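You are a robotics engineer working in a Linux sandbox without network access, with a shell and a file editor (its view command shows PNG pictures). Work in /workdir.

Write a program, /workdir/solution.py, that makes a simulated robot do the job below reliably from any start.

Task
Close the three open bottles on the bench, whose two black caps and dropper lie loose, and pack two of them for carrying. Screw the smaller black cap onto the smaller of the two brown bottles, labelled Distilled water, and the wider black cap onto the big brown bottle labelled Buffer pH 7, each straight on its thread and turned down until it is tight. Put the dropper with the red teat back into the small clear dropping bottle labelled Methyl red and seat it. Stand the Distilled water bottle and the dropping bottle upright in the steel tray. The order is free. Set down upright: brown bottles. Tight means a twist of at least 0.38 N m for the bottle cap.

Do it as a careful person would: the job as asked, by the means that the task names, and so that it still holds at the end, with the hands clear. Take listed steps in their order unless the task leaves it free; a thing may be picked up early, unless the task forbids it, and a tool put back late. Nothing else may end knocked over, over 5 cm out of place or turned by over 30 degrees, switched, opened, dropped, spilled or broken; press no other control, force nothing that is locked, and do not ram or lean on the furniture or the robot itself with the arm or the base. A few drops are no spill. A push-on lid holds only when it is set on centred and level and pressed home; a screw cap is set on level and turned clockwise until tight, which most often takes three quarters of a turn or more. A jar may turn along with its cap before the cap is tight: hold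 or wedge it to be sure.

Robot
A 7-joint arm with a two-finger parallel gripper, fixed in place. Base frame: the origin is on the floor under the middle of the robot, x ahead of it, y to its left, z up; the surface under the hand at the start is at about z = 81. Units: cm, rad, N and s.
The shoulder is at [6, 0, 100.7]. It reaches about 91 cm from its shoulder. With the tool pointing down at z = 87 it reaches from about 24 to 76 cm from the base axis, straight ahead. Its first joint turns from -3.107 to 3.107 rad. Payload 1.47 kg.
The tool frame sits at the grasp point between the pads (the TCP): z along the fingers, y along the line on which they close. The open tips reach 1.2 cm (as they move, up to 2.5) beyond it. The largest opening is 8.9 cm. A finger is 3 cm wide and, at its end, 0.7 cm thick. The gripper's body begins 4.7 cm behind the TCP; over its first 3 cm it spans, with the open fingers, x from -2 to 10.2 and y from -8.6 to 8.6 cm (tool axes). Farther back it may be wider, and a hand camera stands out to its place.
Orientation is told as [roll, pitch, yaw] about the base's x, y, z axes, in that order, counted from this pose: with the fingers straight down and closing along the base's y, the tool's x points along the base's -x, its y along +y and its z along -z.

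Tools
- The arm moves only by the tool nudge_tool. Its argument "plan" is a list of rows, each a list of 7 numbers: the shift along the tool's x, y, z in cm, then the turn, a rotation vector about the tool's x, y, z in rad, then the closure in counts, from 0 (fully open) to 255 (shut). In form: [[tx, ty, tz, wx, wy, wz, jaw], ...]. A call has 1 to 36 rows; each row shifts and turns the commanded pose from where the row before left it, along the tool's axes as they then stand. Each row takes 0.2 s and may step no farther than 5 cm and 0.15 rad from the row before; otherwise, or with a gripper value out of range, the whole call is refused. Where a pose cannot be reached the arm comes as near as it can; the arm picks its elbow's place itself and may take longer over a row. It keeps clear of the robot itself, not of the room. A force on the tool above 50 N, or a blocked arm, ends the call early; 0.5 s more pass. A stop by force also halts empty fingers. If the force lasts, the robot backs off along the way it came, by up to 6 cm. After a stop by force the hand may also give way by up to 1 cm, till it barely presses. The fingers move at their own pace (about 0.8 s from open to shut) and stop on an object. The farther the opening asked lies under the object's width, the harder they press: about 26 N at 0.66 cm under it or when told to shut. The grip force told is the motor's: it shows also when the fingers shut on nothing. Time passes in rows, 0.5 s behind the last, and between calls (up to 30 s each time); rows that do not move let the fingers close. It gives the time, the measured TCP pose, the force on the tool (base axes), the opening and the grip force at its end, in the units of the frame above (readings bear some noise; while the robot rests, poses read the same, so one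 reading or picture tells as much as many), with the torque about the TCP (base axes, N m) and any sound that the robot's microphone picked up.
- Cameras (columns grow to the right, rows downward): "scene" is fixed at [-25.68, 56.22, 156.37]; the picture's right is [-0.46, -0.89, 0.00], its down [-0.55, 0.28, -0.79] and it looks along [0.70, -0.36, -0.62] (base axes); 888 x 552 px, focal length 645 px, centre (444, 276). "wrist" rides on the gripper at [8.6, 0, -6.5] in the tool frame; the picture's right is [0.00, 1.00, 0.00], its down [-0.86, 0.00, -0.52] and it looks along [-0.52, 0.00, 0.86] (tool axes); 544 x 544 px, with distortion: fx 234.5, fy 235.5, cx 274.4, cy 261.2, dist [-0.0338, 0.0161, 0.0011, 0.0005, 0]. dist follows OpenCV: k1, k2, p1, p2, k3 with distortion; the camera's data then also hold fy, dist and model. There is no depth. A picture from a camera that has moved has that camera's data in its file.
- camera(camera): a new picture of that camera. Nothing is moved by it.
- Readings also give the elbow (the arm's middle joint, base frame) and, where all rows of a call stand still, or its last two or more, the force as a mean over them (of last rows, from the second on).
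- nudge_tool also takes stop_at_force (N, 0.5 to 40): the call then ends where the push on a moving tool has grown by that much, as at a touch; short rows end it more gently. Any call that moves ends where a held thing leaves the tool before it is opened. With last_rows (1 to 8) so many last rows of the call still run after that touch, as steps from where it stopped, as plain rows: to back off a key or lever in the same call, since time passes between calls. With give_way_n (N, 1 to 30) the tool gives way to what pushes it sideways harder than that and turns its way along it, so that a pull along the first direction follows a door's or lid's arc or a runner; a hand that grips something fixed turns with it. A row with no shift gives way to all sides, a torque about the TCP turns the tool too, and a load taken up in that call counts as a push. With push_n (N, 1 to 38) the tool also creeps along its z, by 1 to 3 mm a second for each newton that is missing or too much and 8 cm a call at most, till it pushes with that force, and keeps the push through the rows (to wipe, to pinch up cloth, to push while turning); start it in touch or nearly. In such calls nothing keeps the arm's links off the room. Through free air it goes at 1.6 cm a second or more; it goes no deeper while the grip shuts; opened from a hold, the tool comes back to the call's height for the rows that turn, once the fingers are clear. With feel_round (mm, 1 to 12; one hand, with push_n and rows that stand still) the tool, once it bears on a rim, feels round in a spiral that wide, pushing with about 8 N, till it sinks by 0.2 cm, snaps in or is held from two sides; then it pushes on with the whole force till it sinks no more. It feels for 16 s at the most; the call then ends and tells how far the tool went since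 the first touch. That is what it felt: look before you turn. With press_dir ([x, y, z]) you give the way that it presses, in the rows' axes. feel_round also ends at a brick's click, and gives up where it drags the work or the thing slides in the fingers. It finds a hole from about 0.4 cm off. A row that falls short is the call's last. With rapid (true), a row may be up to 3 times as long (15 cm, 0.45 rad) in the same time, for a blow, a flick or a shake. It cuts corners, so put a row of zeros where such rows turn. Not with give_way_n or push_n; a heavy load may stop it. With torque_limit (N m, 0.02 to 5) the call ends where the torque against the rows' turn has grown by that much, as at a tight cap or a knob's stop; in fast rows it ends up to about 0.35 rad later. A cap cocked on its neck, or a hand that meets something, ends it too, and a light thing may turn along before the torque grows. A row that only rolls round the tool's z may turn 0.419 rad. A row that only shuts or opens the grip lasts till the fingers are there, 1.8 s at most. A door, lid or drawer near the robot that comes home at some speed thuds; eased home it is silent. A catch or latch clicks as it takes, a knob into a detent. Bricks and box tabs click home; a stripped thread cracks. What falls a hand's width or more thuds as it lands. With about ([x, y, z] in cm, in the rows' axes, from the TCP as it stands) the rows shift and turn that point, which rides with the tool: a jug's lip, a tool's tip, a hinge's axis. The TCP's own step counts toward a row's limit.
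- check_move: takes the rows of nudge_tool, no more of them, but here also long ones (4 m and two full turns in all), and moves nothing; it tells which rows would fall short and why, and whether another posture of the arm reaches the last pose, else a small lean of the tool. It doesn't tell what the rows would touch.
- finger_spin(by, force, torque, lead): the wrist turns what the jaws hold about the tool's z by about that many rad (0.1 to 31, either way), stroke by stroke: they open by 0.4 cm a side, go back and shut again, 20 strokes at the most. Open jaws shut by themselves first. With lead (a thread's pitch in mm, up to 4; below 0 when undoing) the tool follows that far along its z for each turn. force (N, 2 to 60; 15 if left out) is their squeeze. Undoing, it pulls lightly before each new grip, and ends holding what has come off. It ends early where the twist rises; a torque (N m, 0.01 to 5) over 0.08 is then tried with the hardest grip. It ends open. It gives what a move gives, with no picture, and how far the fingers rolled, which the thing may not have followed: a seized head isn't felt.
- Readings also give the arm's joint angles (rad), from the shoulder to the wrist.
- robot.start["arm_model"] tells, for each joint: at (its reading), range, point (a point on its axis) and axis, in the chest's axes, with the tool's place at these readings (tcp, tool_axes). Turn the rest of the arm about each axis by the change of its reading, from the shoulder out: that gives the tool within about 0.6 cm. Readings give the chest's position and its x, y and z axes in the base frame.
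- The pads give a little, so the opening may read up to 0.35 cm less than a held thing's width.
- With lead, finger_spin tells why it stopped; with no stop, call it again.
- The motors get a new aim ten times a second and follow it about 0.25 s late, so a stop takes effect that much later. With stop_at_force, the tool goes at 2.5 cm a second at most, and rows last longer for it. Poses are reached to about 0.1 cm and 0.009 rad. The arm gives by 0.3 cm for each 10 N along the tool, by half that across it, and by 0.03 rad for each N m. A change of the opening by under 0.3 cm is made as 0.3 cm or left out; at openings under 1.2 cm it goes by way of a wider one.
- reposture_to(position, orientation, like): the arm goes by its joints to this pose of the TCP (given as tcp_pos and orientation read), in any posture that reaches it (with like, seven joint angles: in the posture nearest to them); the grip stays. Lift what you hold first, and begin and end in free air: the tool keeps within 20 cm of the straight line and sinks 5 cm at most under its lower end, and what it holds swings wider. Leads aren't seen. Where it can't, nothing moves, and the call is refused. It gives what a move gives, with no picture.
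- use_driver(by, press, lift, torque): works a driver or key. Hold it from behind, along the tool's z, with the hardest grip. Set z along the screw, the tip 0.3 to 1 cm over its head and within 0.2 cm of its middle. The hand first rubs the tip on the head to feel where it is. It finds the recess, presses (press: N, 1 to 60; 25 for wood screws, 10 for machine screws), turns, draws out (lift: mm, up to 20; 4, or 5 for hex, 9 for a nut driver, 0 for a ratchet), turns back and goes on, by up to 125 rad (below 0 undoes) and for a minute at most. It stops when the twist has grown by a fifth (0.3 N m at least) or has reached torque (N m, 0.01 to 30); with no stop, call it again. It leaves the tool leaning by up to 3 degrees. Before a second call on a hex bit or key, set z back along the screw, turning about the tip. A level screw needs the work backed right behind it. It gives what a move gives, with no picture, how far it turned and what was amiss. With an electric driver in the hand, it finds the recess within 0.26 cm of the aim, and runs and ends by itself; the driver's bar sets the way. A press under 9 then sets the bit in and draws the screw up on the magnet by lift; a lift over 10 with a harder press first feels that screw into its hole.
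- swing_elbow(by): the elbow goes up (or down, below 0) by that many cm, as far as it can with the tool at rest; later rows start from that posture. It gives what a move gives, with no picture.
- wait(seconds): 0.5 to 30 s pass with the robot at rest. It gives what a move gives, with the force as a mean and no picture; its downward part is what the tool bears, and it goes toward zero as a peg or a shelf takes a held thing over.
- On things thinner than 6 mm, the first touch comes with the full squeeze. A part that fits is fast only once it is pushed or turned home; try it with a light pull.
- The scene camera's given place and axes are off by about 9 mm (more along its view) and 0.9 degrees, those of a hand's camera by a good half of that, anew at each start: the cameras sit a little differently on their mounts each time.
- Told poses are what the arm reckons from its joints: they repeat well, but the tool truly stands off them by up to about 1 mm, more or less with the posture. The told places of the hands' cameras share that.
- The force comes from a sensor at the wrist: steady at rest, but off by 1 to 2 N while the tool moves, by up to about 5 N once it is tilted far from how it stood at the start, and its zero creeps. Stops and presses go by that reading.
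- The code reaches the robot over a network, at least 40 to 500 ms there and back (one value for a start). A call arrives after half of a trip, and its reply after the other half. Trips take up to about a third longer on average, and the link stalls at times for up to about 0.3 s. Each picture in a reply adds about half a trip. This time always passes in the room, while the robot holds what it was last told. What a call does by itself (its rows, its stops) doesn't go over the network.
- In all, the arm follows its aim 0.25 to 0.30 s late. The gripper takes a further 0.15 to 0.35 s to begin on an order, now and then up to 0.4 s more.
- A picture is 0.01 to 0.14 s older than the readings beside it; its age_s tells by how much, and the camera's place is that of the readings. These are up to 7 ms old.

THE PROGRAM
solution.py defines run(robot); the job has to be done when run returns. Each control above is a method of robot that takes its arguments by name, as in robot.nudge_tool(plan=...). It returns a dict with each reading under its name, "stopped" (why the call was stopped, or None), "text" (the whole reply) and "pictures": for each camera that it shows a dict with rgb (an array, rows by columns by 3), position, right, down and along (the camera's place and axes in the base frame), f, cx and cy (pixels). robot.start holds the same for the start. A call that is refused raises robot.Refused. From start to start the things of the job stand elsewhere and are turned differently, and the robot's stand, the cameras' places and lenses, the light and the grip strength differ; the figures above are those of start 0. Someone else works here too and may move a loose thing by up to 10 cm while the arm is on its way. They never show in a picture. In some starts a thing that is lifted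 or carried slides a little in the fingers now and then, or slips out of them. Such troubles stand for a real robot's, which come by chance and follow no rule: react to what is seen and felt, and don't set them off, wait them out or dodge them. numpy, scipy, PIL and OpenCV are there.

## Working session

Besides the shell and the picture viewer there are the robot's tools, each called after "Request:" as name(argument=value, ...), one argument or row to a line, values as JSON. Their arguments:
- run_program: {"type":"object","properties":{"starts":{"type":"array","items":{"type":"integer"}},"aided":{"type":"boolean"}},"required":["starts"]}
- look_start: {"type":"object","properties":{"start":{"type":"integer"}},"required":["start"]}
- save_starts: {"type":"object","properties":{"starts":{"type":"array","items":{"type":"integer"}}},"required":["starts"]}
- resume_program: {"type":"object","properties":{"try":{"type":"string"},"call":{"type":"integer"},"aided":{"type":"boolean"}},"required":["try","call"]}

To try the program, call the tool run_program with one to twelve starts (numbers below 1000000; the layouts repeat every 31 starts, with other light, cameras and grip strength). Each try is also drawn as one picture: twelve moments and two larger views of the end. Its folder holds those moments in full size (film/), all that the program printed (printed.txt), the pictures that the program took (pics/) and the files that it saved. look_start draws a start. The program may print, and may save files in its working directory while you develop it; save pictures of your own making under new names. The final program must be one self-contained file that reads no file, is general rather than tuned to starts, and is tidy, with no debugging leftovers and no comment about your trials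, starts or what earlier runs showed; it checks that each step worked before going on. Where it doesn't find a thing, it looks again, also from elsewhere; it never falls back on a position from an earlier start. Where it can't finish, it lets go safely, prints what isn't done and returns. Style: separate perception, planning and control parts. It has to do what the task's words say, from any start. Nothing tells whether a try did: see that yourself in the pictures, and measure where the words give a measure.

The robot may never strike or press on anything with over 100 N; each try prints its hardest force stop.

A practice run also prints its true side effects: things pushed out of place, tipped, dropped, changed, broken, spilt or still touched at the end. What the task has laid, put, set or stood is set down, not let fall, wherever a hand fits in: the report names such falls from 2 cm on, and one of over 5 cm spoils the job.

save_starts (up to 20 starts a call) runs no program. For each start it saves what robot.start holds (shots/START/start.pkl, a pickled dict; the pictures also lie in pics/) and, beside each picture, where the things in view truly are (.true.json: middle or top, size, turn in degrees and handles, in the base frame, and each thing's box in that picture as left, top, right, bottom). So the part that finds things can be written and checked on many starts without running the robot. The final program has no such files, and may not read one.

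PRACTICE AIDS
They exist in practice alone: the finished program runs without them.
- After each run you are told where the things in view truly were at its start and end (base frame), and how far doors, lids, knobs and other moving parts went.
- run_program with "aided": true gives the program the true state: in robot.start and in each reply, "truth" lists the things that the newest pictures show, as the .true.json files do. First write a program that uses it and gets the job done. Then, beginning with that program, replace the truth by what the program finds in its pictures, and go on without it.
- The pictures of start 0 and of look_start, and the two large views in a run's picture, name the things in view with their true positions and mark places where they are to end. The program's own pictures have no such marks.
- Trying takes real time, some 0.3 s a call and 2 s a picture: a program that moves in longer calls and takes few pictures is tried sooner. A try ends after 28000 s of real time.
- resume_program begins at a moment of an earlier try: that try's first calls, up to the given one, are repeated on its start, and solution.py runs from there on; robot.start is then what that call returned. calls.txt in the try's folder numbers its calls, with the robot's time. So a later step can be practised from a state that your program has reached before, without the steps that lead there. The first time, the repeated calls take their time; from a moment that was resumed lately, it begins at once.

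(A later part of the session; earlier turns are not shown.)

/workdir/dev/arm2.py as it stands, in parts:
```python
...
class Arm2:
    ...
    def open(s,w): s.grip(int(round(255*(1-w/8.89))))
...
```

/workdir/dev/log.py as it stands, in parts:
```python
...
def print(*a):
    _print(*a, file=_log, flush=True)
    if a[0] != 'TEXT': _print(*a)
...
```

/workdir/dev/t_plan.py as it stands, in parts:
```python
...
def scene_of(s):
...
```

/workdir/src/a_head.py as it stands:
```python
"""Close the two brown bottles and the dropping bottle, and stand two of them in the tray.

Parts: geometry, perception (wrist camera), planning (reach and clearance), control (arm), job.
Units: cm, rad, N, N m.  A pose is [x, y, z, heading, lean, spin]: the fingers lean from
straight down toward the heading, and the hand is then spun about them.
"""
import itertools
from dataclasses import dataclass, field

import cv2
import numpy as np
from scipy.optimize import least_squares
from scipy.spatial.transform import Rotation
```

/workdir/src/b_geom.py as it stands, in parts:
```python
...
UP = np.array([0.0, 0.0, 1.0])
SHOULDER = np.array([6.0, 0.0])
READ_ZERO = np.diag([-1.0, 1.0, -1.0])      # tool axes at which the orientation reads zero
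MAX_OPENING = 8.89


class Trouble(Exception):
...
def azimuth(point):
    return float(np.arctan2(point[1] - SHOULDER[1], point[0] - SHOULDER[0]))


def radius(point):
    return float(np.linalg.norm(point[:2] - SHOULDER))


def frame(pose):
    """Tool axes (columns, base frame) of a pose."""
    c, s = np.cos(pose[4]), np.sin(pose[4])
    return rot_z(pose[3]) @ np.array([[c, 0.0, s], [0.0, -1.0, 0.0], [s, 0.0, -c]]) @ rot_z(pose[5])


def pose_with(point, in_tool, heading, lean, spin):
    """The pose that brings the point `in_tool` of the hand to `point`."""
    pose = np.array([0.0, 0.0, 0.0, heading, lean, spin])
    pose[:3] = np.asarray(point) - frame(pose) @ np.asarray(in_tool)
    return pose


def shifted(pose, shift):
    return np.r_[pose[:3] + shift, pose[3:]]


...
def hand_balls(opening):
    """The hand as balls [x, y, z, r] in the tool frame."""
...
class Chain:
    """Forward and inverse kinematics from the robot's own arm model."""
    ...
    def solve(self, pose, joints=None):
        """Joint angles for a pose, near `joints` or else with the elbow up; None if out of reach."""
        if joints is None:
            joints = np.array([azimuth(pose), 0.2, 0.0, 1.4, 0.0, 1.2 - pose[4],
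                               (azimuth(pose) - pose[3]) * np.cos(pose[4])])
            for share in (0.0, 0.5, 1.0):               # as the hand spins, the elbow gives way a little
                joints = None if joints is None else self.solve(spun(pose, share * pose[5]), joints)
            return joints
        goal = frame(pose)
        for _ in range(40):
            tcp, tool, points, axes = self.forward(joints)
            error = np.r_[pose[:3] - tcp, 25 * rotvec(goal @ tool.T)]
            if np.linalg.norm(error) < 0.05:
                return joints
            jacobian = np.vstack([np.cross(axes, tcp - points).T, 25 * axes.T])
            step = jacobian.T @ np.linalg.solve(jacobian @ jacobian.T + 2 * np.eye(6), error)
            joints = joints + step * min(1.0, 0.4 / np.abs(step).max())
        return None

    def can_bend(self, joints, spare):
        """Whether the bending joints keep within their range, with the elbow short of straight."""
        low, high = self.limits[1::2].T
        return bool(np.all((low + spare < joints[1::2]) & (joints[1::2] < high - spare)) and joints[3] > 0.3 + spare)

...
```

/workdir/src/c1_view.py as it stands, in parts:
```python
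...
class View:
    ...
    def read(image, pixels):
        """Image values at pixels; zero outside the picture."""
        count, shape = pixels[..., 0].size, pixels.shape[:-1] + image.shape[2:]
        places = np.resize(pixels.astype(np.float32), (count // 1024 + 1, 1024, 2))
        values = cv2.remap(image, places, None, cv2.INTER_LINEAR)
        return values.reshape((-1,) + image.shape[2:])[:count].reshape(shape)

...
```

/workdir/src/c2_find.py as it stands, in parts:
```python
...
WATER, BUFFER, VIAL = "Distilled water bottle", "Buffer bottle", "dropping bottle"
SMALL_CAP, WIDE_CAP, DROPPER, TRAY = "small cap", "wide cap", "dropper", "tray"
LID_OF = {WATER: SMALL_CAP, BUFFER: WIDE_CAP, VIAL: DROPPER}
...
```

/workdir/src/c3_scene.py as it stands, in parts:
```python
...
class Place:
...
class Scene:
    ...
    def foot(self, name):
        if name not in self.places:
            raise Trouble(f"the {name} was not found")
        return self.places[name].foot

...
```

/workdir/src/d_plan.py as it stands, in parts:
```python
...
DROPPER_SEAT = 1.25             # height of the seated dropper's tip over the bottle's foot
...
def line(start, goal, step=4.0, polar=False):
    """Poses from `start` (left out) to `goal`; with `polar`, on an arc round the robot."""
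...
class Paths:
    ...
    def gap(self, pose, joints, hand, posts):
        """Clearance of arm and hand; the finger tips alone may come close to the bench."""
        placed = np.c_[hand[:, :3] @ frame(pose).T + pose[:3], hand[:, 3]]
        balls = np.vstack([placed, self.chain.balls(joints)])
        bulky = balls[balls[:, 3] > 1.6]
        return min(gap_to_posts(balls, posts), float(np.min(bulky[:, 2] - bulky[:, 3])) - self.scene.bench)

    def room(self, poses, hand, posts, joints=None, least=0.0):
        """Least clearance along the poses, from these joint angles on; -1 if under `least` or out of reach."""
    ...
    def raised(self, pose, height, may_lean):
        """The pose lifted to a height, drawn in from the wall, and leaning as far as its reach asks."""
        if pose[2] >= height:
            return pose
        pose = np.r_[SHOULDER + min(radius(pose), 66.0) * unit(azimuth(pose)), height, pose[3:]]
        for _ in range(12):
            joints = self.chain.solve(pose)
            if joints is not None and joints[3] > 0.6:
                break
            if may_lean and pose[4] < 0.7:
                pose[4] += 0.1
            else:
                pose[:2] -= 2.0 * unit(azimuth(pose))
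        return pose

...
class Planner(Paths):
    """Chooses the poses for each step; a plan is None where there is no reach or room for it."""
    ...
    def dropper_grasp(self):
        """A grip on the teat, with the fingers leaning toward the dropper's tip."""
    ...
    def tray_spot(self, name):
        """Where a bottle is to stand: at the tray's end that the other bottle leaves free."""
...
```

```bash
cd /workdir && cat src/c2_find.py; cat dev/t_plan.py; cat dev/pics.py; ls runs | tail -15
```

```text
@dataclass(frozen=True)
class Shape:
    """A round, upright thing; heights count from its foot."""
    rings: tuple            # (radius, height) of its outline
    posts: tuple            # (radius, top) of cylinders that hold it
    grip_width: float       # width where it is gripped
    grip_floor: float       # the fingers stay above this

    @property
    def height(self):
        return self.posts[-1][1]

    @property
    def girth(self):
        return self.posts[0][0]


WATER, BUFFER, VIAL = "Distilled water bottle", "Buffer bottle", "dropping bottle"
SMALL_CAP, WIDE_CAP, DROPPER, TRAY = "small cap", "wide cap", "dropper", "tray"
LID_OF = {WATER: SMALL_CAP, BUFFER: WIDE_CAP, VIAL: DROPPER}
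SHAPES = {
    BUFFER: Shape(((5.0, 1.0), (5.0, 15.0), (4.87, 16.3), (4.54, 17.4), (3.9, 18.4), (2.9, 19.2)),
                  ((5.0, 17.5), (4.3, 19.2), (2.9, 20.0), (2.2, 22.7)), 3.35, 20.55),
    WATER: Shape(((3.95, 1.0), (3.95, 12.3), (3.83, 13.3), (3.48, 14.4), (2.78, 15.3)),
                 ((4.0, 14.4), (3.4, 15.5), (2.5, 16.3), (1.8, 19.2)), 2.45, 17.0),
    VIAL: Shape(((2.66, 0.3), (2.66, 4.9), (2.46, 5.7), (1.96, 6.35), (1.38, 8.35)),
                ((2.55, 5.7), (2.1, 6.4), (1.35, 8.4)), 2.5, 7.05),
    SMALL_CAP: Shape(((1.7, 0.0), (1.7, 2.7)), ((1.75, 2.7),), 3.38, 0.4),
    WIDE_CAP: Shape(((2.13, 0.0), (2.13, 2.7)), ((2.2, 2.7),), 4.2, 0.4),
}
LID_RISE = {WATER: 0.35, BUFFER: 0.35, VIAL: 3.95}      # how much taller a bottle is once closed
TRAY_HALF, TRAY_RIM, TRAY_FLOOR = np.array([11.6, 8.6]), 4.2, 0.35
DROPPER_HALF, DROPPER_AXIS = 5.55, 1.1                  # half its length; height of its axis as it lies


def outline(view, rings, foot):
    """Points on the outline of a round thing as the view sees it, with their pixels and outward normals."""
    around = unit(np.linspace(0, 2 * np.pi, 72, endpoint=False)).T
    points = np.concatenate([at_height(r * around, z) for r, z in rings]) + foot
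    seen = (points - view.place) @ view.axes.T
    if seen[:, 2].min() < 2.0:
        return np.zeros((0, 3)), np.zeros((0, 2)), np.zeros((0, 2))
    flat = seen[:, :2] / seen[:, 2:]
    hull = cv2.convexHull(flat.astype(np.float32), clockwise=False, returnPoints=False).ravel()
    hull = np.r_[hull, hull[0]]
    along = np.r_[0, np.cumsum(np.linalg.norm(np.diff(flat[hull], axis=0), axis=1))] * view.focal[0]
    marks = np.linspace(0, along[-1], int(np.clip(along[-1] / 2.5, 16, 200)), endpoint=False)
    weighted = np.c_[points[hull], np.ones(len(hull))] / seen[hull, 2:]
    spread = np.stack([np.interp(marks, along, column) for column in weighted.T], axis=1)
    points = spread[:, :3] / spread[:, 3:]
    pixels = view.pixels(points)
    tangents = np.roll(pixels, -1, axis=0) - np.roll(pixels, 1, axis=0)
    normals = tangents[:, ::-1] * [1, -1] / (np.linalg.norm(tangents, axis=1, keepdims=True) + 1e-9)
    return points, pixels, normals


def edge_profiles(view, pixels, normals, span):
    """How much an edge along the outline stands out from what lies beyond it, every half pixel across it."""
    offsets = np.arange(-span, span + 0.25, 0.5)
    slope = view.read(view.slope, pixels[:, None] + normals[:, None] * offsets[:, None])
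    across = np.linalg.norm(slope[..., :3] * normals[:, None, :1] + slope[..., 3:] * normals[:, None, 1:], axis=2)
    edges = across ** 2 / (np.sum(slope ** 2, axis=2) + 0.06 ** 2) * np.sqrt(across / (across + 0.25))
    return edges - cv2.blur(edges, (13, 1), anchor=(1, 0))


def slide_outline(views, shape, foot, reach, step):
    """Slide a shape over a level square round `foot`; gives the best foot and its score."""
    shifts = floor_grid((-reach, -reach, reach + step / 2, reach + step / 2), step).reshape(-1, 2)
    total, count = np.zeros(len(shifts)), 0
    for view in views:
        points, pixels, normals = outline(view, shape.rings, foot)
        seen = view.sees(pixels)
        if seen.sum() < 6:
            continue
        points, pixels, normals = points[seen], pixels[seen], normals[seen]
        gain = np.stack([np.sum((view.pixels(points + 0.1 * e) - pixels) * normals, axis=1) / 0.1
                         for e in np.eye(3)[:2]], axis=1)
        span = 6.0 + np.ceil(np.abs(gain).sum(axis=1).max() * (reach + step))
        columns = (2 * (gain @ shifts.T + span)).astype(np.float32)
        rows = np.repeat(np.arange(len(pixels), dtype=np.float32)[:, None], len(shifts), axis=1)
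        total += cv2.remap(edge_profiles(view, pixels, normals, span), columns, rows, cv2.INTER_LINEAR).sum(axis=0)
        count += len(pixels)
    best = int(np.argmax(total))
    return foot + np.r_[shifts[best], 0.0], float(total[best] / (count + 15))


def fit_round(views, shape, foot, reach):
    while reach > 0.3:
        foot, _ = slide_outline(views, shape, foot, reach, reach / 20)
        reach /= 4
    return slide_outline(views, shape, foot, 0.3, 0.02)


def redness(view):
    r, g, b = np.moveaxis(view.colour, 2, 0)
    return np.clip((r - np.maximum(g, b) - 0.3) / 0.3, 0, 1) * np.clip((r - 4.1) / 0.3, 0, 1)


def brownness(view):
    r, _, b = np.moveaxis(blur(view.colour, 1.5), 2, 0)
    return np.clip((r - b - 0.06) / 0.15, 0, 1) * np.clip((4.3 - r) / 0.3, 0, 1)


def brightness(view):
    return np.clip((view.grey - 4.2) / 0.6, 0, 1)


def ridges(view):
    return np.clip((view.grey - blur(view.grey, 8.0)) / 0.35, -0.3, 1)


def level_map(views, images, z, grid, prior=0.3):
    """Mean of one image per view over the views that see each grid point at the level z."""
    points, total, count = at_height(grid, z), 0.0, prior
    for view, image in zip(views, images):
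        pixels = view.pixels(points)
        seen = view.sees(pixels)
        total, count = total + view.read(image, pixels) * seen, count + seen
    return (total / count).astype(np.float32)


def peaks(score, grid, count, apart):
    """The highest places of a map that lie some way apart."""
    score, found = score.copy(), []
    for _ in range(count):
        place = grid[np.unravel_index(np.argmax(score), score.shape)]
        score[np.linalg.norm(grid - place, axis=2) < apart] = -np.inf
        found.append(place)
    return found


def square(centre, half):
    return centre[0] - half, centre[1] - half, centre[0] + half, centre[1] + half


def tinted_places(views, tint, levels, size, count):
    """Places over which the views agree on a tint."""
    grid, images = floor_grid(WORK_AREA, 0.5), [tint(view) for view in views]
    votes = np.mean([level_map(views, images, z, grid, prior=1.0) for z in levels], axis=0)
    return peaks(blur(votes, size), grid, count, 3.0 * size)


def ringed_places(views, r, z, count):
    """Places where the views agree on a ring of edges at the level z."""
    step = 0.15
    grid, total, seen = floor_grid(WORK_AREA, step), 0.0, 1.0
    offsets = floor_grid((-20, -20, 21, 21), 1.0) @ [step, 1j * step]
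    band = np.exp(-((np.abs(offsets) - r) / 0.15) ** 2)
    ring = band * np.exp(2j * np.angle(offsets)) / band.sum()
    for view in views:
        pixels = view.pixels(at_height(grid, z))
        grey, shown = view.read(view.grey, pixels), view.sees(pixels)
        slope = cv2.Sobel(grey, -1, 1, 0, scale=0.125) + 1j * cv2.Sobel(grey, -1, 0, 1, scale=0.125)
        total, seen = total + shown * slope ** 2 / (np.abs(slope) ** 2 + 0.02 ** 2), seen + shown
    edges = total / seen
    return peaks(cv2.filter2D(edges.real, -1, ring.real) + cv2.filter2D(edges.imag, -1, ring.imag), grid, count, 2.0)


def match_flat(maps, grid, pattern, half, angles):
    """Best place, angle and score of a flat pattern(along, across) that gives one weight image per map."""
    step = grid[0, 1, 0] - grid[0, 0, 0]
    count = int(half / step)
    offsets, best = floor_grid((-count, -count, count + 1, count + 1), 1.0) * step, (None, 0.0, -np.inf)
    for angle in angles:
        weights = pattern(offsets @ unit(angle), offsets @ unit(angle + np.pi / 2))
        score = sum(cv2.filter2D(image, -1, weight, borderType=cv2.BORDER_CONSTANT)
                    for image, weight in zip(maps, weights))
        where = np.unravel_index(np.argmax(score), score.shape)
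        if score[where] > best[2]:
            best = grid[where], float(angle), float(score[where])
    return best


def contrast(inside, outside):
    return inside / inside.sum() - outside / outside.sum()


def tray_pattern(along, across):
    corner = np.stack([np.abs(along), np.abs(across)], axis=-1) - (TRAY_HALF - 2.7)
    out = np.linalg.norm(np.maximum(corner, 0), axis=-1) + np.minimum(corner.max(axis=-1), 0) - 2.7
    return [contrast(np.exp(-((out + 0.4) / 0.35) ** 2), np.exp(-((out - 0.5) / 0.35) ** 2))]


def dropper_pattern(along, across):
    def band(first, last, width):
        return np.clip((np.minimum(along - first, last - along) + 0.1) / 0.2, 0, 1) * np.exp(-(across / width) ** 4)
    teat, glass = band(-5.5, -2.65, 0.7), band(-2.3, -0.45, 0.65) + band(-0.45, 5.4, 0.3)
    return [0.5 * contrast(teat, np.maximum(band(-6.3, -1.8, 1.5) - teat, 0)),
            0.5 * contrast(glass, np.maximum(band(-0.4, 6.2, 1.0) - glass, 0))]


def fit_tray(views, bench, near=None):
    """Middle, direction of the long side and score."""
    images = [brightness(view) for view in views]
    if near is None:
        grid = floor_grid(WORK_AREA, 0.4)
        near = match_flat([level_map(views, images, bench + TRAY_RIM, grid)], grid, tray_pattern, 15.0,
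                          np.arange(0, np.pi, 0.06))
    grid = floor_grid(square(near[0], 17.0), 0.12)
    return match_flat([level_map(views, images, bench + TRAY_RIM, grid, 0.01)], grid, tray_pattern, 15.0,
                      near[1] + np.arange(-0.08, 0.081, 0.01))


def fit_dropper(views, z, near):
    """Middle, direction of the tip and score of the dropper lying at the level z near a place."""
    images = [[tint(view) for view in views] for tint in (redness, ridges)]
    angles, half = np.arange(-np.pi, np.pi, 0.06), 11.0
    for step in (0.15, 0.05):
        grid = floor_grid(square(near, half), step)
        maps = [level_map(views, layer, z, grid, 0.01) for layer in images]
        near, angle, score = match_flat(maps, grid, dropper_pattern, 6.5, angles)
        angles, half = angle + np.arange(-0.06, 0.061, 0.01), 7.0
    return near, angle, score



def fit_held_dropper(views, load):
    """The dropper's balls in the tool frame, swung round its teat to where views with different backgrounds
    show its tip; None if the tip is not seen."""
    view, grey, pivot = views[0], blur(np.min([view.grey for view in views], axis=0), 0.6), load[1, :3]
    swings, sides = np.arange(-0.25, 0.4, 0.005), np.arange(-1.2, 1.21, 0.05)
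    tips = pivot + Rotation.from_rotvec(np.outer(swings, [0, 1, 0])).apply(load[-1, :3] - pivot)
    points = view.tcp + (tips[:, None] + np.outer(sides, [0, 1, 0])) @ view.tool.T
    shades = view.read(grey, view.pixels(points))
    stem = np.clip(shades[:, 9:-9] - np.maximum(shades[:, :-18], shades[:, 18:]), 0.0, 0.4)
    ends = np.correlate(stem.max(axis=1), np.r_[-np.ones(10), np.ones(10)] / 10, "same")[10:-10]
    end = 10 + int(np.argmax(ends))
    side = sides[9 + np.argmax(stem[end:end + 10].sum(axis=0))]
    LOG('held dropper', swings[end], side, ends.max())
    if ends.max() < 0.12:
        return None
    swung = pivot + Rotation.from_rotvec([0, swings[end], 0]).apply(load[:, :3] - pivot)
    swung[:, 1] += np.linspace(0.0, side, len(load))
    return np.c_[swung, load[:, 3]]
import pickle,json,time,sys
exec(''.join(open('src/'+f).read() for f in('a_head.py','b_geom.py','c1_view.py','c2_find.py','c3_scene.py','d_plan.py')))
np.set_printoptions(precision=2,suppress=True,linewidth=170)
S=pickle.load(open('dev/scenes.pkl','rb'))
def scene_of(s):
    sc=Scene()
    if s in S:
        d=S[s]; sc.places={k:Place(*v) for k,v in d['places'].items()}; sc.top,sc.bare,sc.clutter=d['top'],d['bare'],d['clutter']; return sc
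    T={}
    for c in ('scene','wrist'):
        for t in json.load(open(f'shots/{s}/pics/000_{c}.true.json'))['things']:
            T[t['name']+str(t['size'][0])]=np.array(t.get('centre',t.get('top')))[:2]
    tr=T['steel tray17.0']; sc.places[TRAY]=Place(np.r_[tr,81.],np.pi*.75); u=unit(np.pi*.75)
    for k,p in ((WATER,T['reagent bottle8.0']),(BUFFER,T['reagent bottle10.0']),(VIAL,T['dropping bottle5.1']),(SMALL_CAP,tr-4.5*u),(WIDE_CAP,tr+4.5*u)): sc.places[k]=Place(sc.standing_at(p))
    dr=[v for k,v in T.items() if k.startswith('dropper')]
    sc.places[DROPPER]=Place(np.r_[dr[0] if dr else tr-25*unit(np.pi/4)+4*u,81.],np.pi/4)
    v=(sc.cells-tr)@unit(np.pi/4); sc.top=sc.bare=(v>-34)&(v<20)
    return sc
if __name__=='__main__':
  for s in (map(int,sys.argv[1:]) if sys.argv[1:] else range(31)):
    st=pickle.load(open(f'shots/{s}/start.pkl','rb')); ch=Chain(st); sc=scene_of(s); pl=Planner(ch,sc); out=[]; t=time.time()
    for b in (WATER,BUFFER):
        g=pl.cap_grasps(LID_OF[b]); out.append('cap %s'%('NONE' if g is None else '%.1f/%.1f'%(g[1].pose[5],min(pl.room_to_take(LID_OF[b],x) for x in g))))
        out.append('screw %s r%.0f'%('NONE' if pl.screw_pose(b) is None else 'ok',radius(sc.foot(b))))
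    for b in (WATER,BUFFER): sc.closed.add(b); del sc.places[LID_OF[b]]
    def drop():
        g=pl.dropper_grasp()
        if g is None: return 'drop NONE'
        i=pl.insertion(g.load)
        return 'drop %.1f ins %s'%(pl.room_to_take(DROPPER,g),'NONE' if i is None else '%.1f'%(i[3]-azimuth(sc.foot(VIAL))))
    def pack(n):
        goal=pl.tray_spot(n); c=pl.carry(n,goal)
        out.append('%s %s'%(n[:3],'NONE' if c is None else 'l%.1f h%.1f rm%.1f'%(c[0].pose[4],max(p[2] for p in c[1])-c[0].pose[2],pl.room([c[0].pose]+c[1],hand_balls(c[0].opening),sc.posts(without=[n])))))
        sc.places[n]=Place(goal)
    out.append(drop()); pack(WATER); out.append(drop()); sc.closed.add(VIAL); del sc.places[DROPPER]; pack(VIAL)
    print(s,' | '.join(out),'%.1fs'%(time.time()-t))
"""usage: pics.py run first count [cols scale crop(x0,y0,x1,y1)] : montage of the program's pictures by their order"""
import sys,glob; sys.path.insert(0,'/workdir')
from montage import *
def pics(run): return sorted(glob.glob(f'/workdir/runs/{run}/pics/*_wrist.png'),key=lambda f:int(f.split('/')[-1].split('_')[0]))[1:]
def times(run): return [float(l.split()[1]) for l in open(f'/workdir/runs/{run}/calls.txt') if 'camera' in l and l.split()[0].isdigit()]
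def at(run,t):
    T=times(run); return pics(run)[int(np.argmin(np.abs(np.array(T)-t)))]
def gam(i,g=0.55): return (255*(i/255.)**g).astype(np.uint8)
022_start44
022_start45
022_start46
023_start9
024_start0
025_start101
025_start102
025_start103
025_start104
025_start105
025_start106
026_start102
027_start105
028_start105
029_start105
```

View /workdir/start0/pics/000_scene.png

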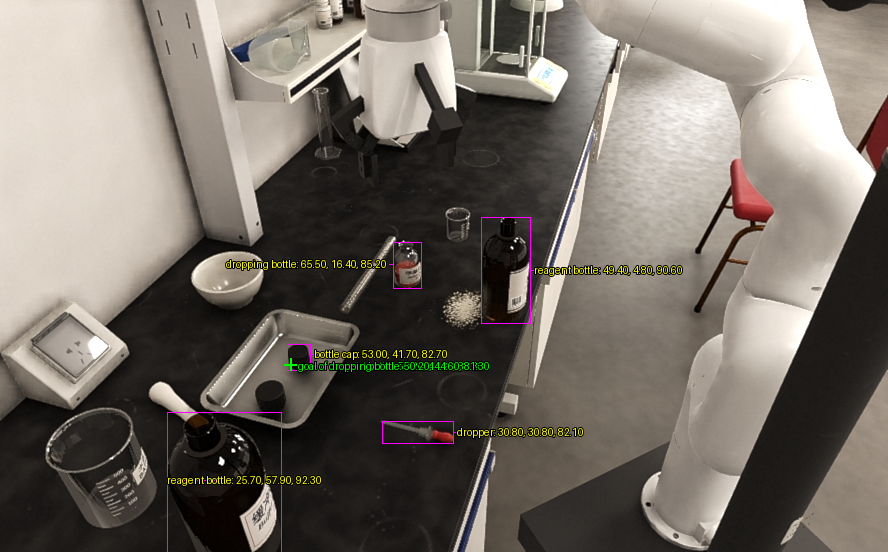

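```bash
cd /workdir && cat > dev/t_ins.py <<'E'
import sys; sys.argv=sys.argv[:1]+sys.argv[1:]
src=open('dev/t_plan.py').read().split("if __name__")[0]; exec(src)
for s in map(int,sys.argv[1:]):
    st=pickle.load(open(f'shots/{s}/start.pkl','rb')); ch=Chain(st); sc=scene_of(s); pl=Planner(ch,sc)
    for b in (WATER,BUFFER): sc.closed.add(b); del sc.places[LID_OF[b]]
    sc.places[WATER]=Place(pl.tray_spot(WATER))
    print(s,'vial',sc.foot(VIAL),radius(sc.foot(VIAL)),azimuth(sc.foot(VIAL)), ch.limits[1::2].ravel())
    for L in (0.15,0.3):
        DROPPER_LEAN=L
        load=pl.dropper_grasp().load
        seat, axis = sc.foot(VIAL) + DROPPER_SEAT * UP, load[-1, :3] - load[0, :3]
        posts, lean = sc.posts(without=[VIAL, DROPPER]), np.arctan2(-axis[0], axis[2])
        for turn in np.arange(-2.4,2.41,0.4):
            pose = pose_with(seat, load[-1, :3], azimuth(seat) + turn, lean, 0.0)
            j=ch.solve(pose)
            print(L,'%.1f'%turn,pose,None if j is None else (j,ch.can_bend(j,0.16),round(pl.gap(pose,j,hand_balls(4.0),posts),1),round(pl.gap(pose,j,hand_balls(4.0),posts[:0]),1)))
E
python dev/t_ins.py 7 19
```

```text
7 vial [30.78 19.9  81.17] 31.777517602858794 0.6767067831609116 [-2.02  2.06 -0.05  3.16 -1.66  3.11]
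0.15 -2.4 [31.04 21.63 92.42 -1.72  1.42  0.  ] (array([ 1.43,  1.27, -0.87,  1.33,  3.03, -1.92, -0.9 ]), False, -3.0, 1.8)
0.15 -2.0 [30.35 21.59 92.42 -1.32  1.42  0.  ] (array([ 1.65,  1.11, -0.75,  1.59,  2.81, -1.66, -0.82]), False, -3.0, 1.6)
0.15 -1.6 [29.72 21.29 92.42 -0.92  1.42  0.  ] (array([ 1.74,  0.86, -0.48,  1.94,  2.47, -1.48, -0.53]), True, -4.7, 1.1)
0.15 -1.2 [29.26 20.77 92.42 -0.52  1.42  0.  ] (array([ 1.67,  0.64, -0.16,  2.34,  2.11, -1.42, -0.19]), True, 1.5, 1.5)
0.15 -0.8 [29.04 20.11 92.42 -0.12  1.42  0.  ] (array([ 1.49,  0.52,  0.16,  2.75,  1.75, -1.48,  0.14]), True, 1.6, 1.6)
0.15 -0.4 [29.1  19.42 92.42  0.28  1.42  0.  ] (array([ 1.19,  0.59,  0.28,  3.11,  1.21, -1.77,  0.44]), False, 1.1, 1.1)
0.15 -0.0 [29.41 18.81 92.42  0.68  1.42  0.  ] (array([ 0.68,  0.8 , -0.  ,  3.18,  0.  , -2.26,  0.  ]), False, 2.1, 2.1)
0.15 0.4 [29.95 18.36 92.42  1.08  1.42  0.  ] (array([ 0.16,  0.59, -0.28,  3.11, -1.21, -1.77, -0.44]), False, 1.1, 1.1)
0.15 0.8 [30.61 18.16 92.42  1.48  1.42  0.  ] (array([-0.14,  0.52, -0.17,  2.75, -1.75, -1.48, -0.14]), True, 1.6, 1.6)
0.15 1.2 [31.3  18.23 92.42  1.88  1.42  0.  ] (array([-0.32,  0.64,  0.15,  2.34, -2.11, -1.42,  0.19]), True, 1.5, 1.5)
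0.15 1.6 [31.91 18.57 92.42  2.28  1.42  0.  ] (array([-0.38,  0.86,  0.48,  1.94, -2.47, -1.48,  0.53]), True, 1.1, 1.1)
0.15 2.0 [32.34 19.12 92.42  2.68  1.42  0.  ] (array([-0.29,  1.11,  0.75,  1.59, -2.81, -1.66,  0.82]), False, 1.5, 1.6)
0.15 2.4 [32.52 19.79 92.42  3.08  1.42  0.  ] (array([-0.08,  1.27,  0.87,  1.33, -3.03, -1.92,  0.9 ]), False, 1.8, 1.8)
0.3 -2.4 [31.06 21.76 92.74 -1.72  1.27  0.  ] (array([ 1.54,  0.62, -0.61,  1.77, -0.27,  1.98,  2.58]), True, 1.8, 11.0)
0.3 -2.0 [30.31 21.72 92.74 -1.32  1.27  0.  ] (array([ 1.58,  0.4 , -0.41,  2.02, -0.54,  1.83,  2.61]), True, -1.5, 11.0)
0.3 -1.6 [29.64 21.4  92.74 -0.92  1.27  0.  ] (array([ 1.52,  0.17, -0.17,  2.31, -0.81,  1.7 ,  2.64]), True, 1.2, 11.0)
0.3 -1.2 [29.15 20.84 92.74 -0.52  1.27  0.  ] (array([ 0.82, -0.11,  0.66,  2.64, -1.02,  1.5 ,  2.58]), True, 11.0, 11.0)
0.3 -0.8 [28.91 20.13 92.74 -0.12  1.27  0.  ] (array([-0.48, -0.6 ,  2.2 ,  2.71,  2.09, -0.86, -0.28]), True, 5.5, 5.5)
0.3 -0.4 [28.96 19.39 92.74  0.28  1.27  0.  ] (array([ 0.55,  0.47,  0.95,  3.14,  1.21, -1.73,  0.12]), False, 5.9, 5.9)
0.3 -0.0 [29.31 18.72 92.74  0.68  1.27  0.  ] (array([ 0.68,  0.39, -0.  ,  3.32,  0.  , -1.84,  0.  ]), False, 6.3, 6.3)
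0.3 0.4 [29.88 18.24 92.74  1.08  1.27  0.  ] (array([ 0.81,  0.47, -0.95,  3.14, -1.21, -1.73, -0.12]), False, 5.9, 5.9)
0.3 0.8 [30.6  18.03 92.74  1.48  1.27  0.  ] (array([ 1.83, -0.6 , -2.2 ,  2.71, -2.1 , -0.86,  0.28]), True, 5.5, 5.5)
0.3 1.2 [31.34 18.11 92.74  1.88  1.27  0.  ] (array([ 0.54, -0.11, -0.66,  2.64,  1.02,  1.5 , -2.58]), True, 10.8, 11.0)
0.3 1.6 [32.   18.47 92.74  2.28  1.27  0.  ] (array([-0.17,  0.17,  0.17,  2.31,  0.81,  1.7 , -2.64]), True, 9.1, 11.0)
0.3 2.0 [32.46 19.06 92.74  2.68  1.27  0.  ] (array([-0.23,  0.4 ,  0.41,  2.02,  0.54,  1.83, -2.61]), True, 8.1, 11.0)
0.3 2.4 [32.65 19.78 92.74  3.08  1.27  0.  ] (array([-0.19,  0.62,  0.61,  1.77,  0.27,  1.98, -2.58]), True, 8.1, 11.0)
19 vial [31.2 19.5 81. ] 31.86361561405108 0.6585658824237262 [-2.02  2.06 -0.05  3.16 -1.66  3.11]
0.15 -2.4 [31.5  21.22 92.26 -1.74  1.42  0.  ] (array([ 1.41,  1.27, -0.86,  1.32,  3.03, -1.92, -0.89]), False, -2.5, 1.7)
0.15 -2.0 [30.8  21.2  92.26 -1.34  1.42  0.  ] (array([ 1.63,  1.11, -0.75,  1.59,  2.81, -1.66, -0.82]), False, 0.6, 1.4)
0.15 -1.6 [30.17 20.91 92.26 -0.94  1.42  0.  ] (array([ 1.71,  0.86, -0.48,  1.94,  2.47, -1.47, -0.53]), True, 1.0, 1.0)
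0.15 -1.2 [29.7  20.4  92.26 -0.54  1.42  0.  ] (array([ 1.65,  0.65, -0.16,  2.34,  2.11, -1.42, -0.19]), True, 1.3, 1.3)
0.15 -0.8 [29.47 19.75 92.26 -0.14  1.42  0.  ] (array([ 1.47,  0.53,  0.16,  2.75,  1.74, -1.48,  0.15]), True, 1.4, 1.4)
0.15 -0.4 [29.51 19.05 92.26  0.26  1.42  0.  ] (array([ 1.17,  0.6 ,  0.27,  3.11,  1.2 , -1.78,  0.45]), False, 1.0, 1.0)
0.15 -0.0 [29.82 18.43 92.26  0.66  1.42  0.  ] (array([ 0.66,  0.81,  0.  ,  3.17,  0.  , -2.26, -0.  ]), False, 1.9, 1.9)
0.15 0.4 [30.34 17.98 92.26  1.06  1.42  0.  ] (array([ 0.14,  0.6 , -0.27,  3.11, -1.2 , -1.78, -0.45]), False, 1.0, 1.0)
0.15 0.8 [31.   17.76 92.26  1.46  1.42  0.  ] (array([-0.16,  0.53, -0.16,  2.75, -1.74, -1.48, -0.15]), True, 1.4, 1.4)
0.15 1.2 [31.7  17.83 92.26  1.86  1.42  0.  ] (array([-0.34,  0.65,  0.16,  2.34, -2.11, -1.42,  0.19]), True, 1.3, 1.3)
0.15 1.6 [32.31 18.15 92.26  2.26  1.42  0.  ] (array([-0.4 ,  0.86,  0.48,  1.94, -2.47, -1.47,  0.53]), True, 1.0, 1.0)
0.15 2.0 [32.75 18.69 92.26  2.66  1.42  0.  ] (array([-0.31,  1.11,  0.75,  1.59, -2.81, -1.66,  0.82]), False, 1.4, 1.4)
0.15 2.4 [32.94 19.36 92.26  3.06  1.42  0.  ] (array([-0.09,  1.27,  0.86,  1.32, -3.03, -1.92,  0.9 ]), False, 1.7, 1.7)
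0.3 -2.4 [31.52 21.35 92.57 -1.74  1.27  0.  ] (array([ 1.53,  0.62, -0.61,  1.76, -0.27,  1.98,  2.58]), True, 2.5, 10.8)
0.3 -2.0 [30.77 21.33 92.57 -1.34  1.27  0.  ] (array([ 1.57,  0.41, -0.42,  2.02, -0.54,  1.82,  2.61]), True, 9.4, 10.8)
0.3 -1.6 [30.09 21.02 92.57 -0.94  1.27  0.  ] (array([ 1.51,  0.18, -0.17,  2.31, -0.81,  1.7 ,  2.64]), True, 10.8, 10.8)
0.3 -1.2 [29.59 20.47 92.57 -0.54  1.27  0.  ] (array([ 0.79, -0.1 ,  0.67,  2.63, -1.02,  1.5 ,  2.59]), True, 10.8, 10.8)
0.3 -0.8 [29.34 19.77 92.57 -0.14  1.27  0.  ] (array([-0.53, -0.58,  2.24,  2.71,  2.07, -0.88, -0.25]), True, 5.4, 5.4)
0.3 -0.4 [29.38 19.02 92.57  0.26  1.27  0.  ] (array([ 0.53,  0.49,  0.93,  3.13,  1.19, -1.74,  0.12]), False, 5.7, 5.7)
0.3 -0.0 [29.71 18.35 92.57  0.66  1.27  0.  ] (array([ 0.66,  0.41,  0.  ,  3.31,  0.  , -1.85, -0.  ]), False, 6.1, 6.1)
0.3 0.4 [30.28 17.86 92.57  1.06  1.27  0.  ] (array([ 0.78,  0.49, -0.93,  3.13, -1.19, -1.74, -0.12]), False, 5.7, 5.7)
0.3 0.8 [30.99 17.63 92.57  1.46  1.27  0.  ] (array([ 1.85, -0.58, -2.24,  2.71, -2.07, -0.88,  0.25]), True, 5.4, 5.4)
0.3 1.2 [31.73 17.7  92.57  1.86  1.27  0.  ] (array([ 0.52, -0.1 , -0.66,  2.63,  1.02,  1.5 , -2.59]), True, 10.8, 10.8)
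0.3 1.6 [32.39 18.05 92.57  2.26  1.27  0.  ] (array([-0.2 ,  0.18,  0.18,  2.31,  0.81,  1.7 , -2.64]), True, 10.8, 10.8)
0.3 2.0 [32.87 18.63 92.57  2.66  1.27  0.  ] (array([-0.25,  0.41,  0.42,  2.02,  0.54,  1.82, -2.61]), True, 10.8, 10.8)
0.3 2.4 [33.08 19.34 92.57  3.06  1.27  0.  ] (array([-0.21,  0.63,  0.61,  1.76,  0.27,  1.97, -2.58]), True, 10.8, 10.8)
```

```bash
cd /workdir && grep -n -B3 -A3 "left the tool" runs/025_start10{1,5}/log.txt | cut -c1-250; python - <<'E'
import pickle,numpy as np
st=pickle.load(open('shots/0/start.pkl','rb')); print(st['arm_model'])
E
```

```text
runs/025_start101/log.txt-58-measure dropper 3 [27.25 41.45] [-0.1 -0.1] 0.9
runs/025_start101/log.txt-59-measure dropper 1 [27.5  41.75] [0.25 0.3 ] 0.88
runs/025_start101/log.txt-60-took 1.44 25.1
runs/025_start101/log.txt:61:TEXT 466.1 stopped in row 6: the held thing left the tool; the commanded pose is now the measured one [] 0.0 [ 23.9   38.2  107.31]
runs/025_start101/log.txt-62-TROUBLE the thing has slipped out of the fingers 466.1
runs/025_start101/log.txt-63-found tray [46.6  55.24] 2.36 0.71
runs/025_start101/log.txt-64-found Distilled water bottle [43.5  58.1  81.38] 0.29
--
runs/025_start105/log.txt-58-measure dropper 3 [23.7  37.95] [-0.05 -0.05] 0.82
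runs/025_start105/log.txt-59-measure dropper 1 [23.9 38.2] [0.2  0.25] 0.88
runs/025_start105/log.txt-60-took 1.44 26.0
runs/025_start105/log.txt:61:TEXT 483.4 stopped in row 5: the held thing left the tool; the commanded pose is now the measured one [] 0.0 [20.46 34.68 89.04]
runs/025_start105/log.txt-62-TROUBLE the thing has slipped out of the fingers 483.4
runs/025_start105/log.txt-63-found tray [43.12 51.76] 2.36 0.7
runs/025_start105/log.txt-64-found Buffer bottle [ 8.45 46.3  81.02] 0.27
{'at': [0.73443, -0.0857, 0.00349, 1.38823, 0.00157, 1.83731, -2.4014], 'range': [[-3.05433, 3.05433], [-2.02458, 2.05949], [-3.05433, 3.05433], [-0.05236, 3.15905], [-3.05433, 3.05433], [-1.65806, 3.10669], [-3.05433, 3.05433]], 'point': [[6.0, 0.0, 0.0], [6.0, 0.0, 0.0], [4.14, -1.68, 29.19], [8.01, 1.84, 29.64], [30.92, 22.68, 46.19], [30.92, 22.68, 46.19], [36.54, 27.81, 36.51]], 'axis': [[0.0, 0.0, 1.0], [-0.6702, 0.7422, 0.0], [-0.0635, -0.0573, 0.9963], [-0.6728, 0.7399, -0.0003], [0.7133, 0.6487, 0.2651], [-0.6731, 0.7396, 0.0012], [0.0005, 0.0021, -1.0]], 'slides': [False, False, False, False, False, False, False], 'tcp': [36.55, 27.85, 21.53], 'tool_axes': [[-1.0, 0.0019, -0.0005], [0.0019, 1.0, 0.0021], [0.0005, 0.0021, -1.0]]}
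```

```bash
cd /workdir && grep -n "" runs/025_start105/calls.txt | sed -n 175,235p | cut -c1-200; cat runs/025_start105/printed.txt | head -30
```

```text
175:175 337.7 s nudge_tool
176:176 337.9 s camera
177:177 340.5 s nudge_tool
178:178 340.7 s camera
179:179 343.4 s nudge_tool
180:180 343.5 s camera
181:181 346.2 s nudge_tool
182:182 346.4 s camera
183:183 351.2 s nudge_tool
184:184 351.4 s camera
185:185 354.9 s nudge_tool
186:186 355.1 s camera
187:187 363.2 s nudge_tool
188:188 364.5 s nudge_tool
189:189 364.7 s camera
190:190 374.8 s nudge_tool
191:191 374.9 s camera
192:192 378.4 s nudge_tool
193:193 378.6 s camera
194:194 382.4 s nudge_tool
195:195 382.6 s camera
196:196 384.2 s nudge_tool
197:197 387.7 s nudge_tool
198:198 387.9 s camera
199:199 390.5 s nudge_tool
200:200 391.7 s wait
201:201 393.7 s nudge_tool
202:202 395.6 s nudge_tool
203:203 396.8 s wait
204:204 407.9 s nudge_tool
205:205 410.8 s nudge_tool
206:206 416.7 s nudge_tool
207:207 418.1 s nudge_tool
208:208 420.6 s nudge_tool
209:209 421.5 s nudge_tool
210:210 425.3 s nudge_tool
211:211 425.5 s camera
212:212 428.1 s nudge_tool
213:213 428.2 s camera
214:214 430.9 s nudge_tool
215:215 431.1 s camera
216:216 433.7 s nudge_tool
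217:217 433.9 s camera
218:218 438.8 s nudge_tool
219:219 438.9 s camera
220:220 442.4 s nudge_tool
221:221 442.6 s camera
222:222 450.6 s nudge_tool
223:223 451.7 s nudge_tool
224:224 451.9 s camera
225:225 460.4 s nudge_tool
226:226 460.6 s camera
227:227 464.0 s nudge_tool
228:228 464.2 s camera
229:229 468.0 s nudge_tool
230:230 468.2 s camera
231:231 470.9 s nudge_tool
232:232 474.9 s nudge_tool
233:233 475.0 s camera
234:234 478.9 s nudge_tool
235:235 480.1 s wait
TROUBLE the thing has slipped out of the fingers 483.4
TROUBLE the carried thing keeps meeting something 701.1
TROUBLE no clear way for the arm 721.2
TROUBLE no clear way for the arm 742.1
TROUBLE no clear way for the arm 763.3
done [('pack', 'dropping bottle')] 5
```

```bash
cd /workdir && python - <<'E'
import re
p='src/b_geom.py'; s=open(p).read()
old=s[s.index("        if joints is None:\n            joints = np.array([azimuth(pose), 0.2"):s.index("        goal = frame(pose)\n")]
new='''        if joints is None:
            plain = np.r_[pose[:4], min(pose[4], TRAVEL_LEAN), 0.0]
            joints = np.array([azimuth(pose), 0.2, 0.0, 1.4, 0.0, 1.2 - plain[4],
                               (azimuth(pose) - pose[3]) * np.cos(plain[4])])
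            for share in (0.0, 0.35, 0.7, 1.0):         # lean and spin bit by bit, as the arm will
                joints = None if joints is None else self.solve(plain + share * (pose - plain), joints)
            return joints
'''
s=s.replace(old,new).replace("MAX_OPENING = 8.89\n","MAX_OPENING = 8.89\nTRAVEL_LEAN = 0.75                          # the hand changes its heading only while it leans no more than this\n")
open(p,'w').write(s)
p='src/d_plan.py'; s=open(p).read()
s=s.replace('''        if pose[2] >= height:
            return pose
        pose = np.r_[SHOULDER''','''        pose = np.r_[pose[:4], min(pose[4], TRAVEL_LEAN), pose[5]]
        if pose[2] >= height:
            return pose
        pose = np.r_[SHOULDER''')
s=s.replace("            if may_lean and pose[4] < 0.7:","            if may_lean and pose[4] + 0.1 < TRAVEL_LEAN:")
open(p,'w').write(s)
E
cat > dev/t_ins.py <<'E'
import sys
src=open('dev/t_plan.py').read().split("if __name__")[0]; exec(src)
for s in (map(int,sys.argv[1:]) if sys.argv[1:] else range(31)):
    st=pickle.load(open(f'shots/{s}/start.pkl','rb')); ch=Chain(st); sc=scene_of(s); pl=Planner(ch,sc)
    for b in (WATER,BUFFER): sc.closed.add(b); del sc.places[LID_OF[b]]
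    sc.places[WATER]=Place(pl.tray_spot(WATER))
    load=pl.dropper_grasp().load
    seat, axis = sc.foot(VIAL) + DROPPER_SEAT * UP, load[-1, :3] - load[0, :3]
    posts, lean = sc.posts(without=[VIAL, DROPPER]), np.arctan2(-axis[0], axis[2]); out=[]
    for turn in np.arange(-2.0,2.01,0.4):
        pose = pose_with(seat, load[-1, :3], azimuth(seat) + turn, lean, 0.0)
        j=ch.solve(pose)
        out.append('     none     ' if j is None else '%4.1f %4.1f %4.1f'%(j[4],j[5],pl.room([pose] + line(pose, shifted(pose, 10.0 * UP)), hand_balls(4.0), posts)))
    print('%2d r%2.0f a%4.1f'%(s,radius(seat),azimuth(seat)),'|'.join(out))
E
python dev/t_ins.py
```

```text
 0 r62 a 0.3      none     |-1.0  1.8 -1.0|-1.3  1.4  0.6|-1.8  1.1  6.8|-2.4  0.9  6.2| 0.0 -1.3  2.0| 2.4  0.9  6.0| 1.8  1.1  6.2| 1.3  1.4  5.9| 1.0  1.8  2.6|     none     
 1 r46 a 0.9 -0.8  2.1 -1.0|-1.0  1.8  1.4|-1.3  1.6  9.1|-1.7  1.4  9.1|-2.3  1.0  9.1|-0.0 -1.7 -1.0| 2.3  1.0  9.1| 1.7  1.4  9.0| 1.3  1.6  6.6| 1.0  1.8  6.4| 0.8  2.1  7.0
 2 r57 a 0.5      none     |-1.0  1.8 -1.0|-1.3  1.5  5.8|-1.8  1.2  7.0|-2.4  1.0  6.1| 0.0 -1.4  1.8| 2.4  1.0  6.0| 1.8  1.2  6.0| 1.3  1.5  6.4| 1.0  1.8  5.1|     none     
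 3 r77 a 0.5      none     |     none     |     none     |-1.2  0.7 -1.0|-0.4 -0.4  4.3|-0.0 -0.9 -1.0| 0.4 -0.4  6.5| 1.2  0.7  6.1|     none     |     none     |     none     
 4 r76 a 0.7      none     |     none     |-0.9  1.3 -1.0|-1.3  0.7 -1.0|-0.5 -0.4  5.0|-0.0 -0.9 -1.0| 0.5 -0.4  5.8| 1.3  0.7  5.9| 0.9  1.3  5.5|     none     |     none     
 5 r41 a 0.1 -0.8  2.1  6.0|-1.0  1.9  6.0|-1.3  1.7  6.3|-1.6  1.4  6.8|-0.3 -0.6 -1.0|-0.0 -1.8 -1.0| 0.3 -0.6 -1.0| 1.6  1.4  7.6| 1.3  1.7  7.6| 1.0  1.9  7.2| 0.8  2.1  6.9
 6 r58 a 0.0      none     |-1.0  1.8  5.1|-1.3  1.4  2.0|-1.8  1.2 -1.0|-2.4  1.0  0.0| 0.0 -1.4  1.9| 2.4  1.0  6.5| 1.8  1.2  7.6| 1.3  1.4  6.9| 1.0  1.8  6.6|     none     
 7 r32 a 0.7 -0.7  2.0 -1.0|-0.9  1.9  0.6|-1.1  1.7  9.2|-1.0  0.9 -1.0|-0.7  0.2 -1.0|-0.0 -0.3 -1.0| 0.7  0.2 -1.0| 1.0  0.9 -1.0| 1.1  1.7  9.2| 0.9  1.9  7.4| 0.7  2.0  6.2
 8 r38 a 0.8 -0.7  2.1 -1.0|-1.0  1.9 -1.0|-1.2  1.7  4.3|-1.5  1.2  9.0|-0.3 -0.5 -1.0| 0.0 -1.9 -1.0| 0.3 -0.5 -1.0| 1.5  1.2  9.0| 1.2  1.7  8.4| 1.0  1.9  6.4| 0.7  2.1  6.1
 9 r42 a 0.7 -0.8  2.1  0.9|-1.0  1.9 -1.0|-1.3  1.7 -1.0|-1.6  1.4  3.1|-0.3 -0.6 -1.0| 0.0 -1.8 -1.0| 0.3 -0.6 -1.0| 1.6  1.4  7.4| 1.3  1.7  6.6| 1.0  1.9  6.5| 0.8  2.1  5.2
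10 r56 a 0.2      none     |-1.0  1.8  3.6|-1.4  1.5  4.0|-1.8  1.3  6.8|-2.4  1.0  6.0| 0.0 -1.4  2.0| 2.4  1.0  6.0| 1.8  1.3  6.3| 1.4  1.5  2.9| 1.0  1.8  0.3|     none     
11 r39 a 0.8 -0.8  2.1 -1.0|-1.0  1.9  8.7|-1.3  1.7  9.0|-1.6  1.3  9.0|-0.3 -0.6 -1.0|-0.0 -1.9 -1.0| 0.3 -0.6 -1.0| 1.6  1.3  8.0| 1.3  1.7  6.3| 1.0  1.9  6.0| 0.8  2.1  6.2
12 r53 a 0.5 -0.8  2.2 -1.0|-1.0  1.8 -1.0|-1.4  1.5  5.2|-1.8  1.3  7.8|-2.4  1.1  9.0|-0.0 -1.5  1.9| 2.4  1.1  9.0| 1.8  1.3  9.0| 1.4  1.5  9.0| 1.0  1.8  9.0| 0.8  2.2  9.0
13 r66 a 0.5      none     |     none     |-1.2  1.3 -1.0|-1.7  1.0  1.1|-2.4  0.8  5.7|-0.0 -1.2 -1.0| 2.4  0.8  6.3| 1.7  1.0  6.0| 1.2  1.3  6.0|     none     |     none     
14 r68 a 0.6      none     |     none     |-1.2  1.3 -1.0|-1.7  0.9 -1.0|-2.4  0.7  5.5| 0.0 -1.1 -1.0| 2.4  0.7  6.0| 1.7  0.9  6.0| 1.2  1.3  6.2|     none     |     none     
15 r50 a-0.0 -0.8  2.1  4.6|-1.0  1.8  5.4|-1.4  1.6  4.0|-1.8  1.3  4.0|-2.3  1.1  5.6| 0.0 -1.6 -1.0| 2.3  1.1  9.0| 1.8  1.3  9.1| 1.4  1.6  9.1| 1.0  1.8  9.1| 0.8  2.1  8.1
16 r56 a 0.3      none     |-1.0  1.8  1.6|-1.4  1.5  3.4|-1.8  1.2  8.9|-2.4  1.0  9.0| 0.0 -1.4  1.9| 2.4  1.0  9.0| 1.8  1.2  9.0| 1.4  1.5  9.0| 1.0  1.8  9.0|     none     
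17 r50 a 0.4 -0.8  2.1 -1.0|-1.0  1.8 -1.0|-1.4  1.6  6.4|-1.8  1.3  8.7|-2.4  1.1  9.0| 0.0 -1.5 -1.0| 2.4  1.1  9.0| 1.8  1.3  9.0| 1.4  1.6  9.0| 1.0  1.8  9.0| 0.8  2.1  9.0
18 r32 a 0.4 -0.7  2.0 -1.0|-0.9  1.9  3.3|-1.1  1.7  1.4|-1.0  0.9 -1.0|-0.7  0.2 -1.0| 0.0 -0.3 -1.0| 0.7  0.2 -1.0| 1.0  0.9 -1.0| 1.1  1.7  9.0| 0.9  1.9  9.0| 0.7  2.0  9.0
19 r32 a 0.7 -0.7  2.0  8.5|-0.9  1.9  9.0|-1.1  1.7  9.0|-1.0  0.9 -1.0|-0.7  0.1 -1.0|-0.0 -0.3 -1.0| 0.7  0.1 -1.0| 1.0  0.9 -1.0| 1.1  1.7  9.0| 0.9  1.9  9.0| 0.7  2.0  9.0
20 r54 a 0.4 -0.8  2.2 -1.0|-1.0  1.8 -1.0|-1.4  1.5  4.0|-1.8  1.3  8.5|-2.4  1.1  9.0|-0.0 -1.4  1.9| 2.4  1.1  9.0| 1.8  1.3  9.0| 1.4  1.5  9.0| 1.0  1.8  9.0| 0.8  2.2  9.0
21 r41 a 0.4 -0.8  2.1 -1.0|-1.0  1.9  5.7|-1.3  1.7  9.0|-1.6  1.3  9.0|-0.3 -0.6 -1.0| 0.0 -1.8 -1.0| 0.3 -0.6 -1.0| 1.6  1.3  9.0| 1.3  1.7  9.0| 1.0  1.9  9.0| 0.8  2.1  9.0
22 r45 a 0.5 -0.8  2.1 -1.0|-1.0  1.8 -1.0|-1.3  1.6  6.2|-1.7  1.4  7.2|-2.3  1.0  8.2| 0.0 -1.7 -1.0| 2.3  1.0  8.9| 1.7  1.4  9.0| 1.3  1.6  9.0| 1.0  1.8  9.0| 0.8  2.1  8.7
23 r77 a 0.6      none     |     none     |     none     |-1.2  0.7 -1.0|-0.4 -0.4  4.8|-0.0 -0.9  1.9| 0.4 -0.4  7.1| 1.2  0.7  7.4|     none     |     none     |     none     
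24 r40 a 0.6 -0.8  2.1  5.4|-1.0  1.9  8.6|-1.3  1.7  9.0|-1.6  1.3  9.0|-0.3 -0.6 -1.0| 0.0 -1.9 -1.0| 0.3 -0.6 -1.0| 1.6  1.3  9.0| 1.3  1.7  9.0| 1.0  1.9  9.0| 0.8  2.1  9.0
25 r55 a 0.6      none     |-1.0  1.8 -1.0|-1.4  1.5  6.2|-1.8  1.3  7.2|-2.4  1.0  8.0|-0.0 -1.4  1.9| 2.4  1.0  8.8| 1.8  1.3  9.0| 1.4  1.5  9.0| 1.0  1.8  9.0|     none     
26 r41 a 0.2 -0.8  2.1  9.0|-1.0  1.9  6.1|-1.3  1.7  9.0|-1.6  1.3  9.0|-0.3 -0.6 -1.0|-0.0 -1.8 -1.0| 0.3 -0.6 -1.0| 1.6  1.3  9.0| 1.3  1.7  9.0| 1.0  1.9  9.0| 0.8  2.1  9.0
27 r74 a 0.5      none     |     none     |-1.0  1.3 -1.0|-1.4  0.7 -1.0|-0.5 -0.5  3.9|-0.0 -1.0  1.9| 0.5 -0.5  7.5| 1.4  0.7  9.0| 1.0  1.3  9.0|     none     |     none     
28 r53 a 0.0 -0.8  2.2  8.1|-1.0  1.8  7.0|-1.4  1.5  6.1|-1.8  1.3  9.0|-2.4  1.1  9.0|-0.0 -1.5  1.9| 2.4  1.1  9.0| 1.8  1.3  9.0| 1.4  1.5  9.0| 1.0  1.8  9.0| 0.8  2.2  9.0
29 r51 a 0.2 -0.8  2.1  9.0|-1.0  1.8  7.6|-1.4  1.6  6.3|-1.8  1.3  9.0|-2.4  1.1  9.0| 0.0 -1.5 -1.0| 2.4  1.1  9.0| 1.8  1.3  9.0| 1.4  1.6  9.0| 1.0  1.8  9.0| 0.8  2.1  9.0
30 r51 a 0.9 -0.8  2.1  1.0|-1.0  1.8  0.3|-1.4  1.6  3.9|-1.8  1.3  5.7|-2.4  1.1  6.0|-0.0 -1.5 -1.0| 2.4  1.1  5.8| 1.8  1.3  5.6| 1.4  1.6  4.4| 1.0  1.8  2.1| 0.8  2.1 -1.0
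```

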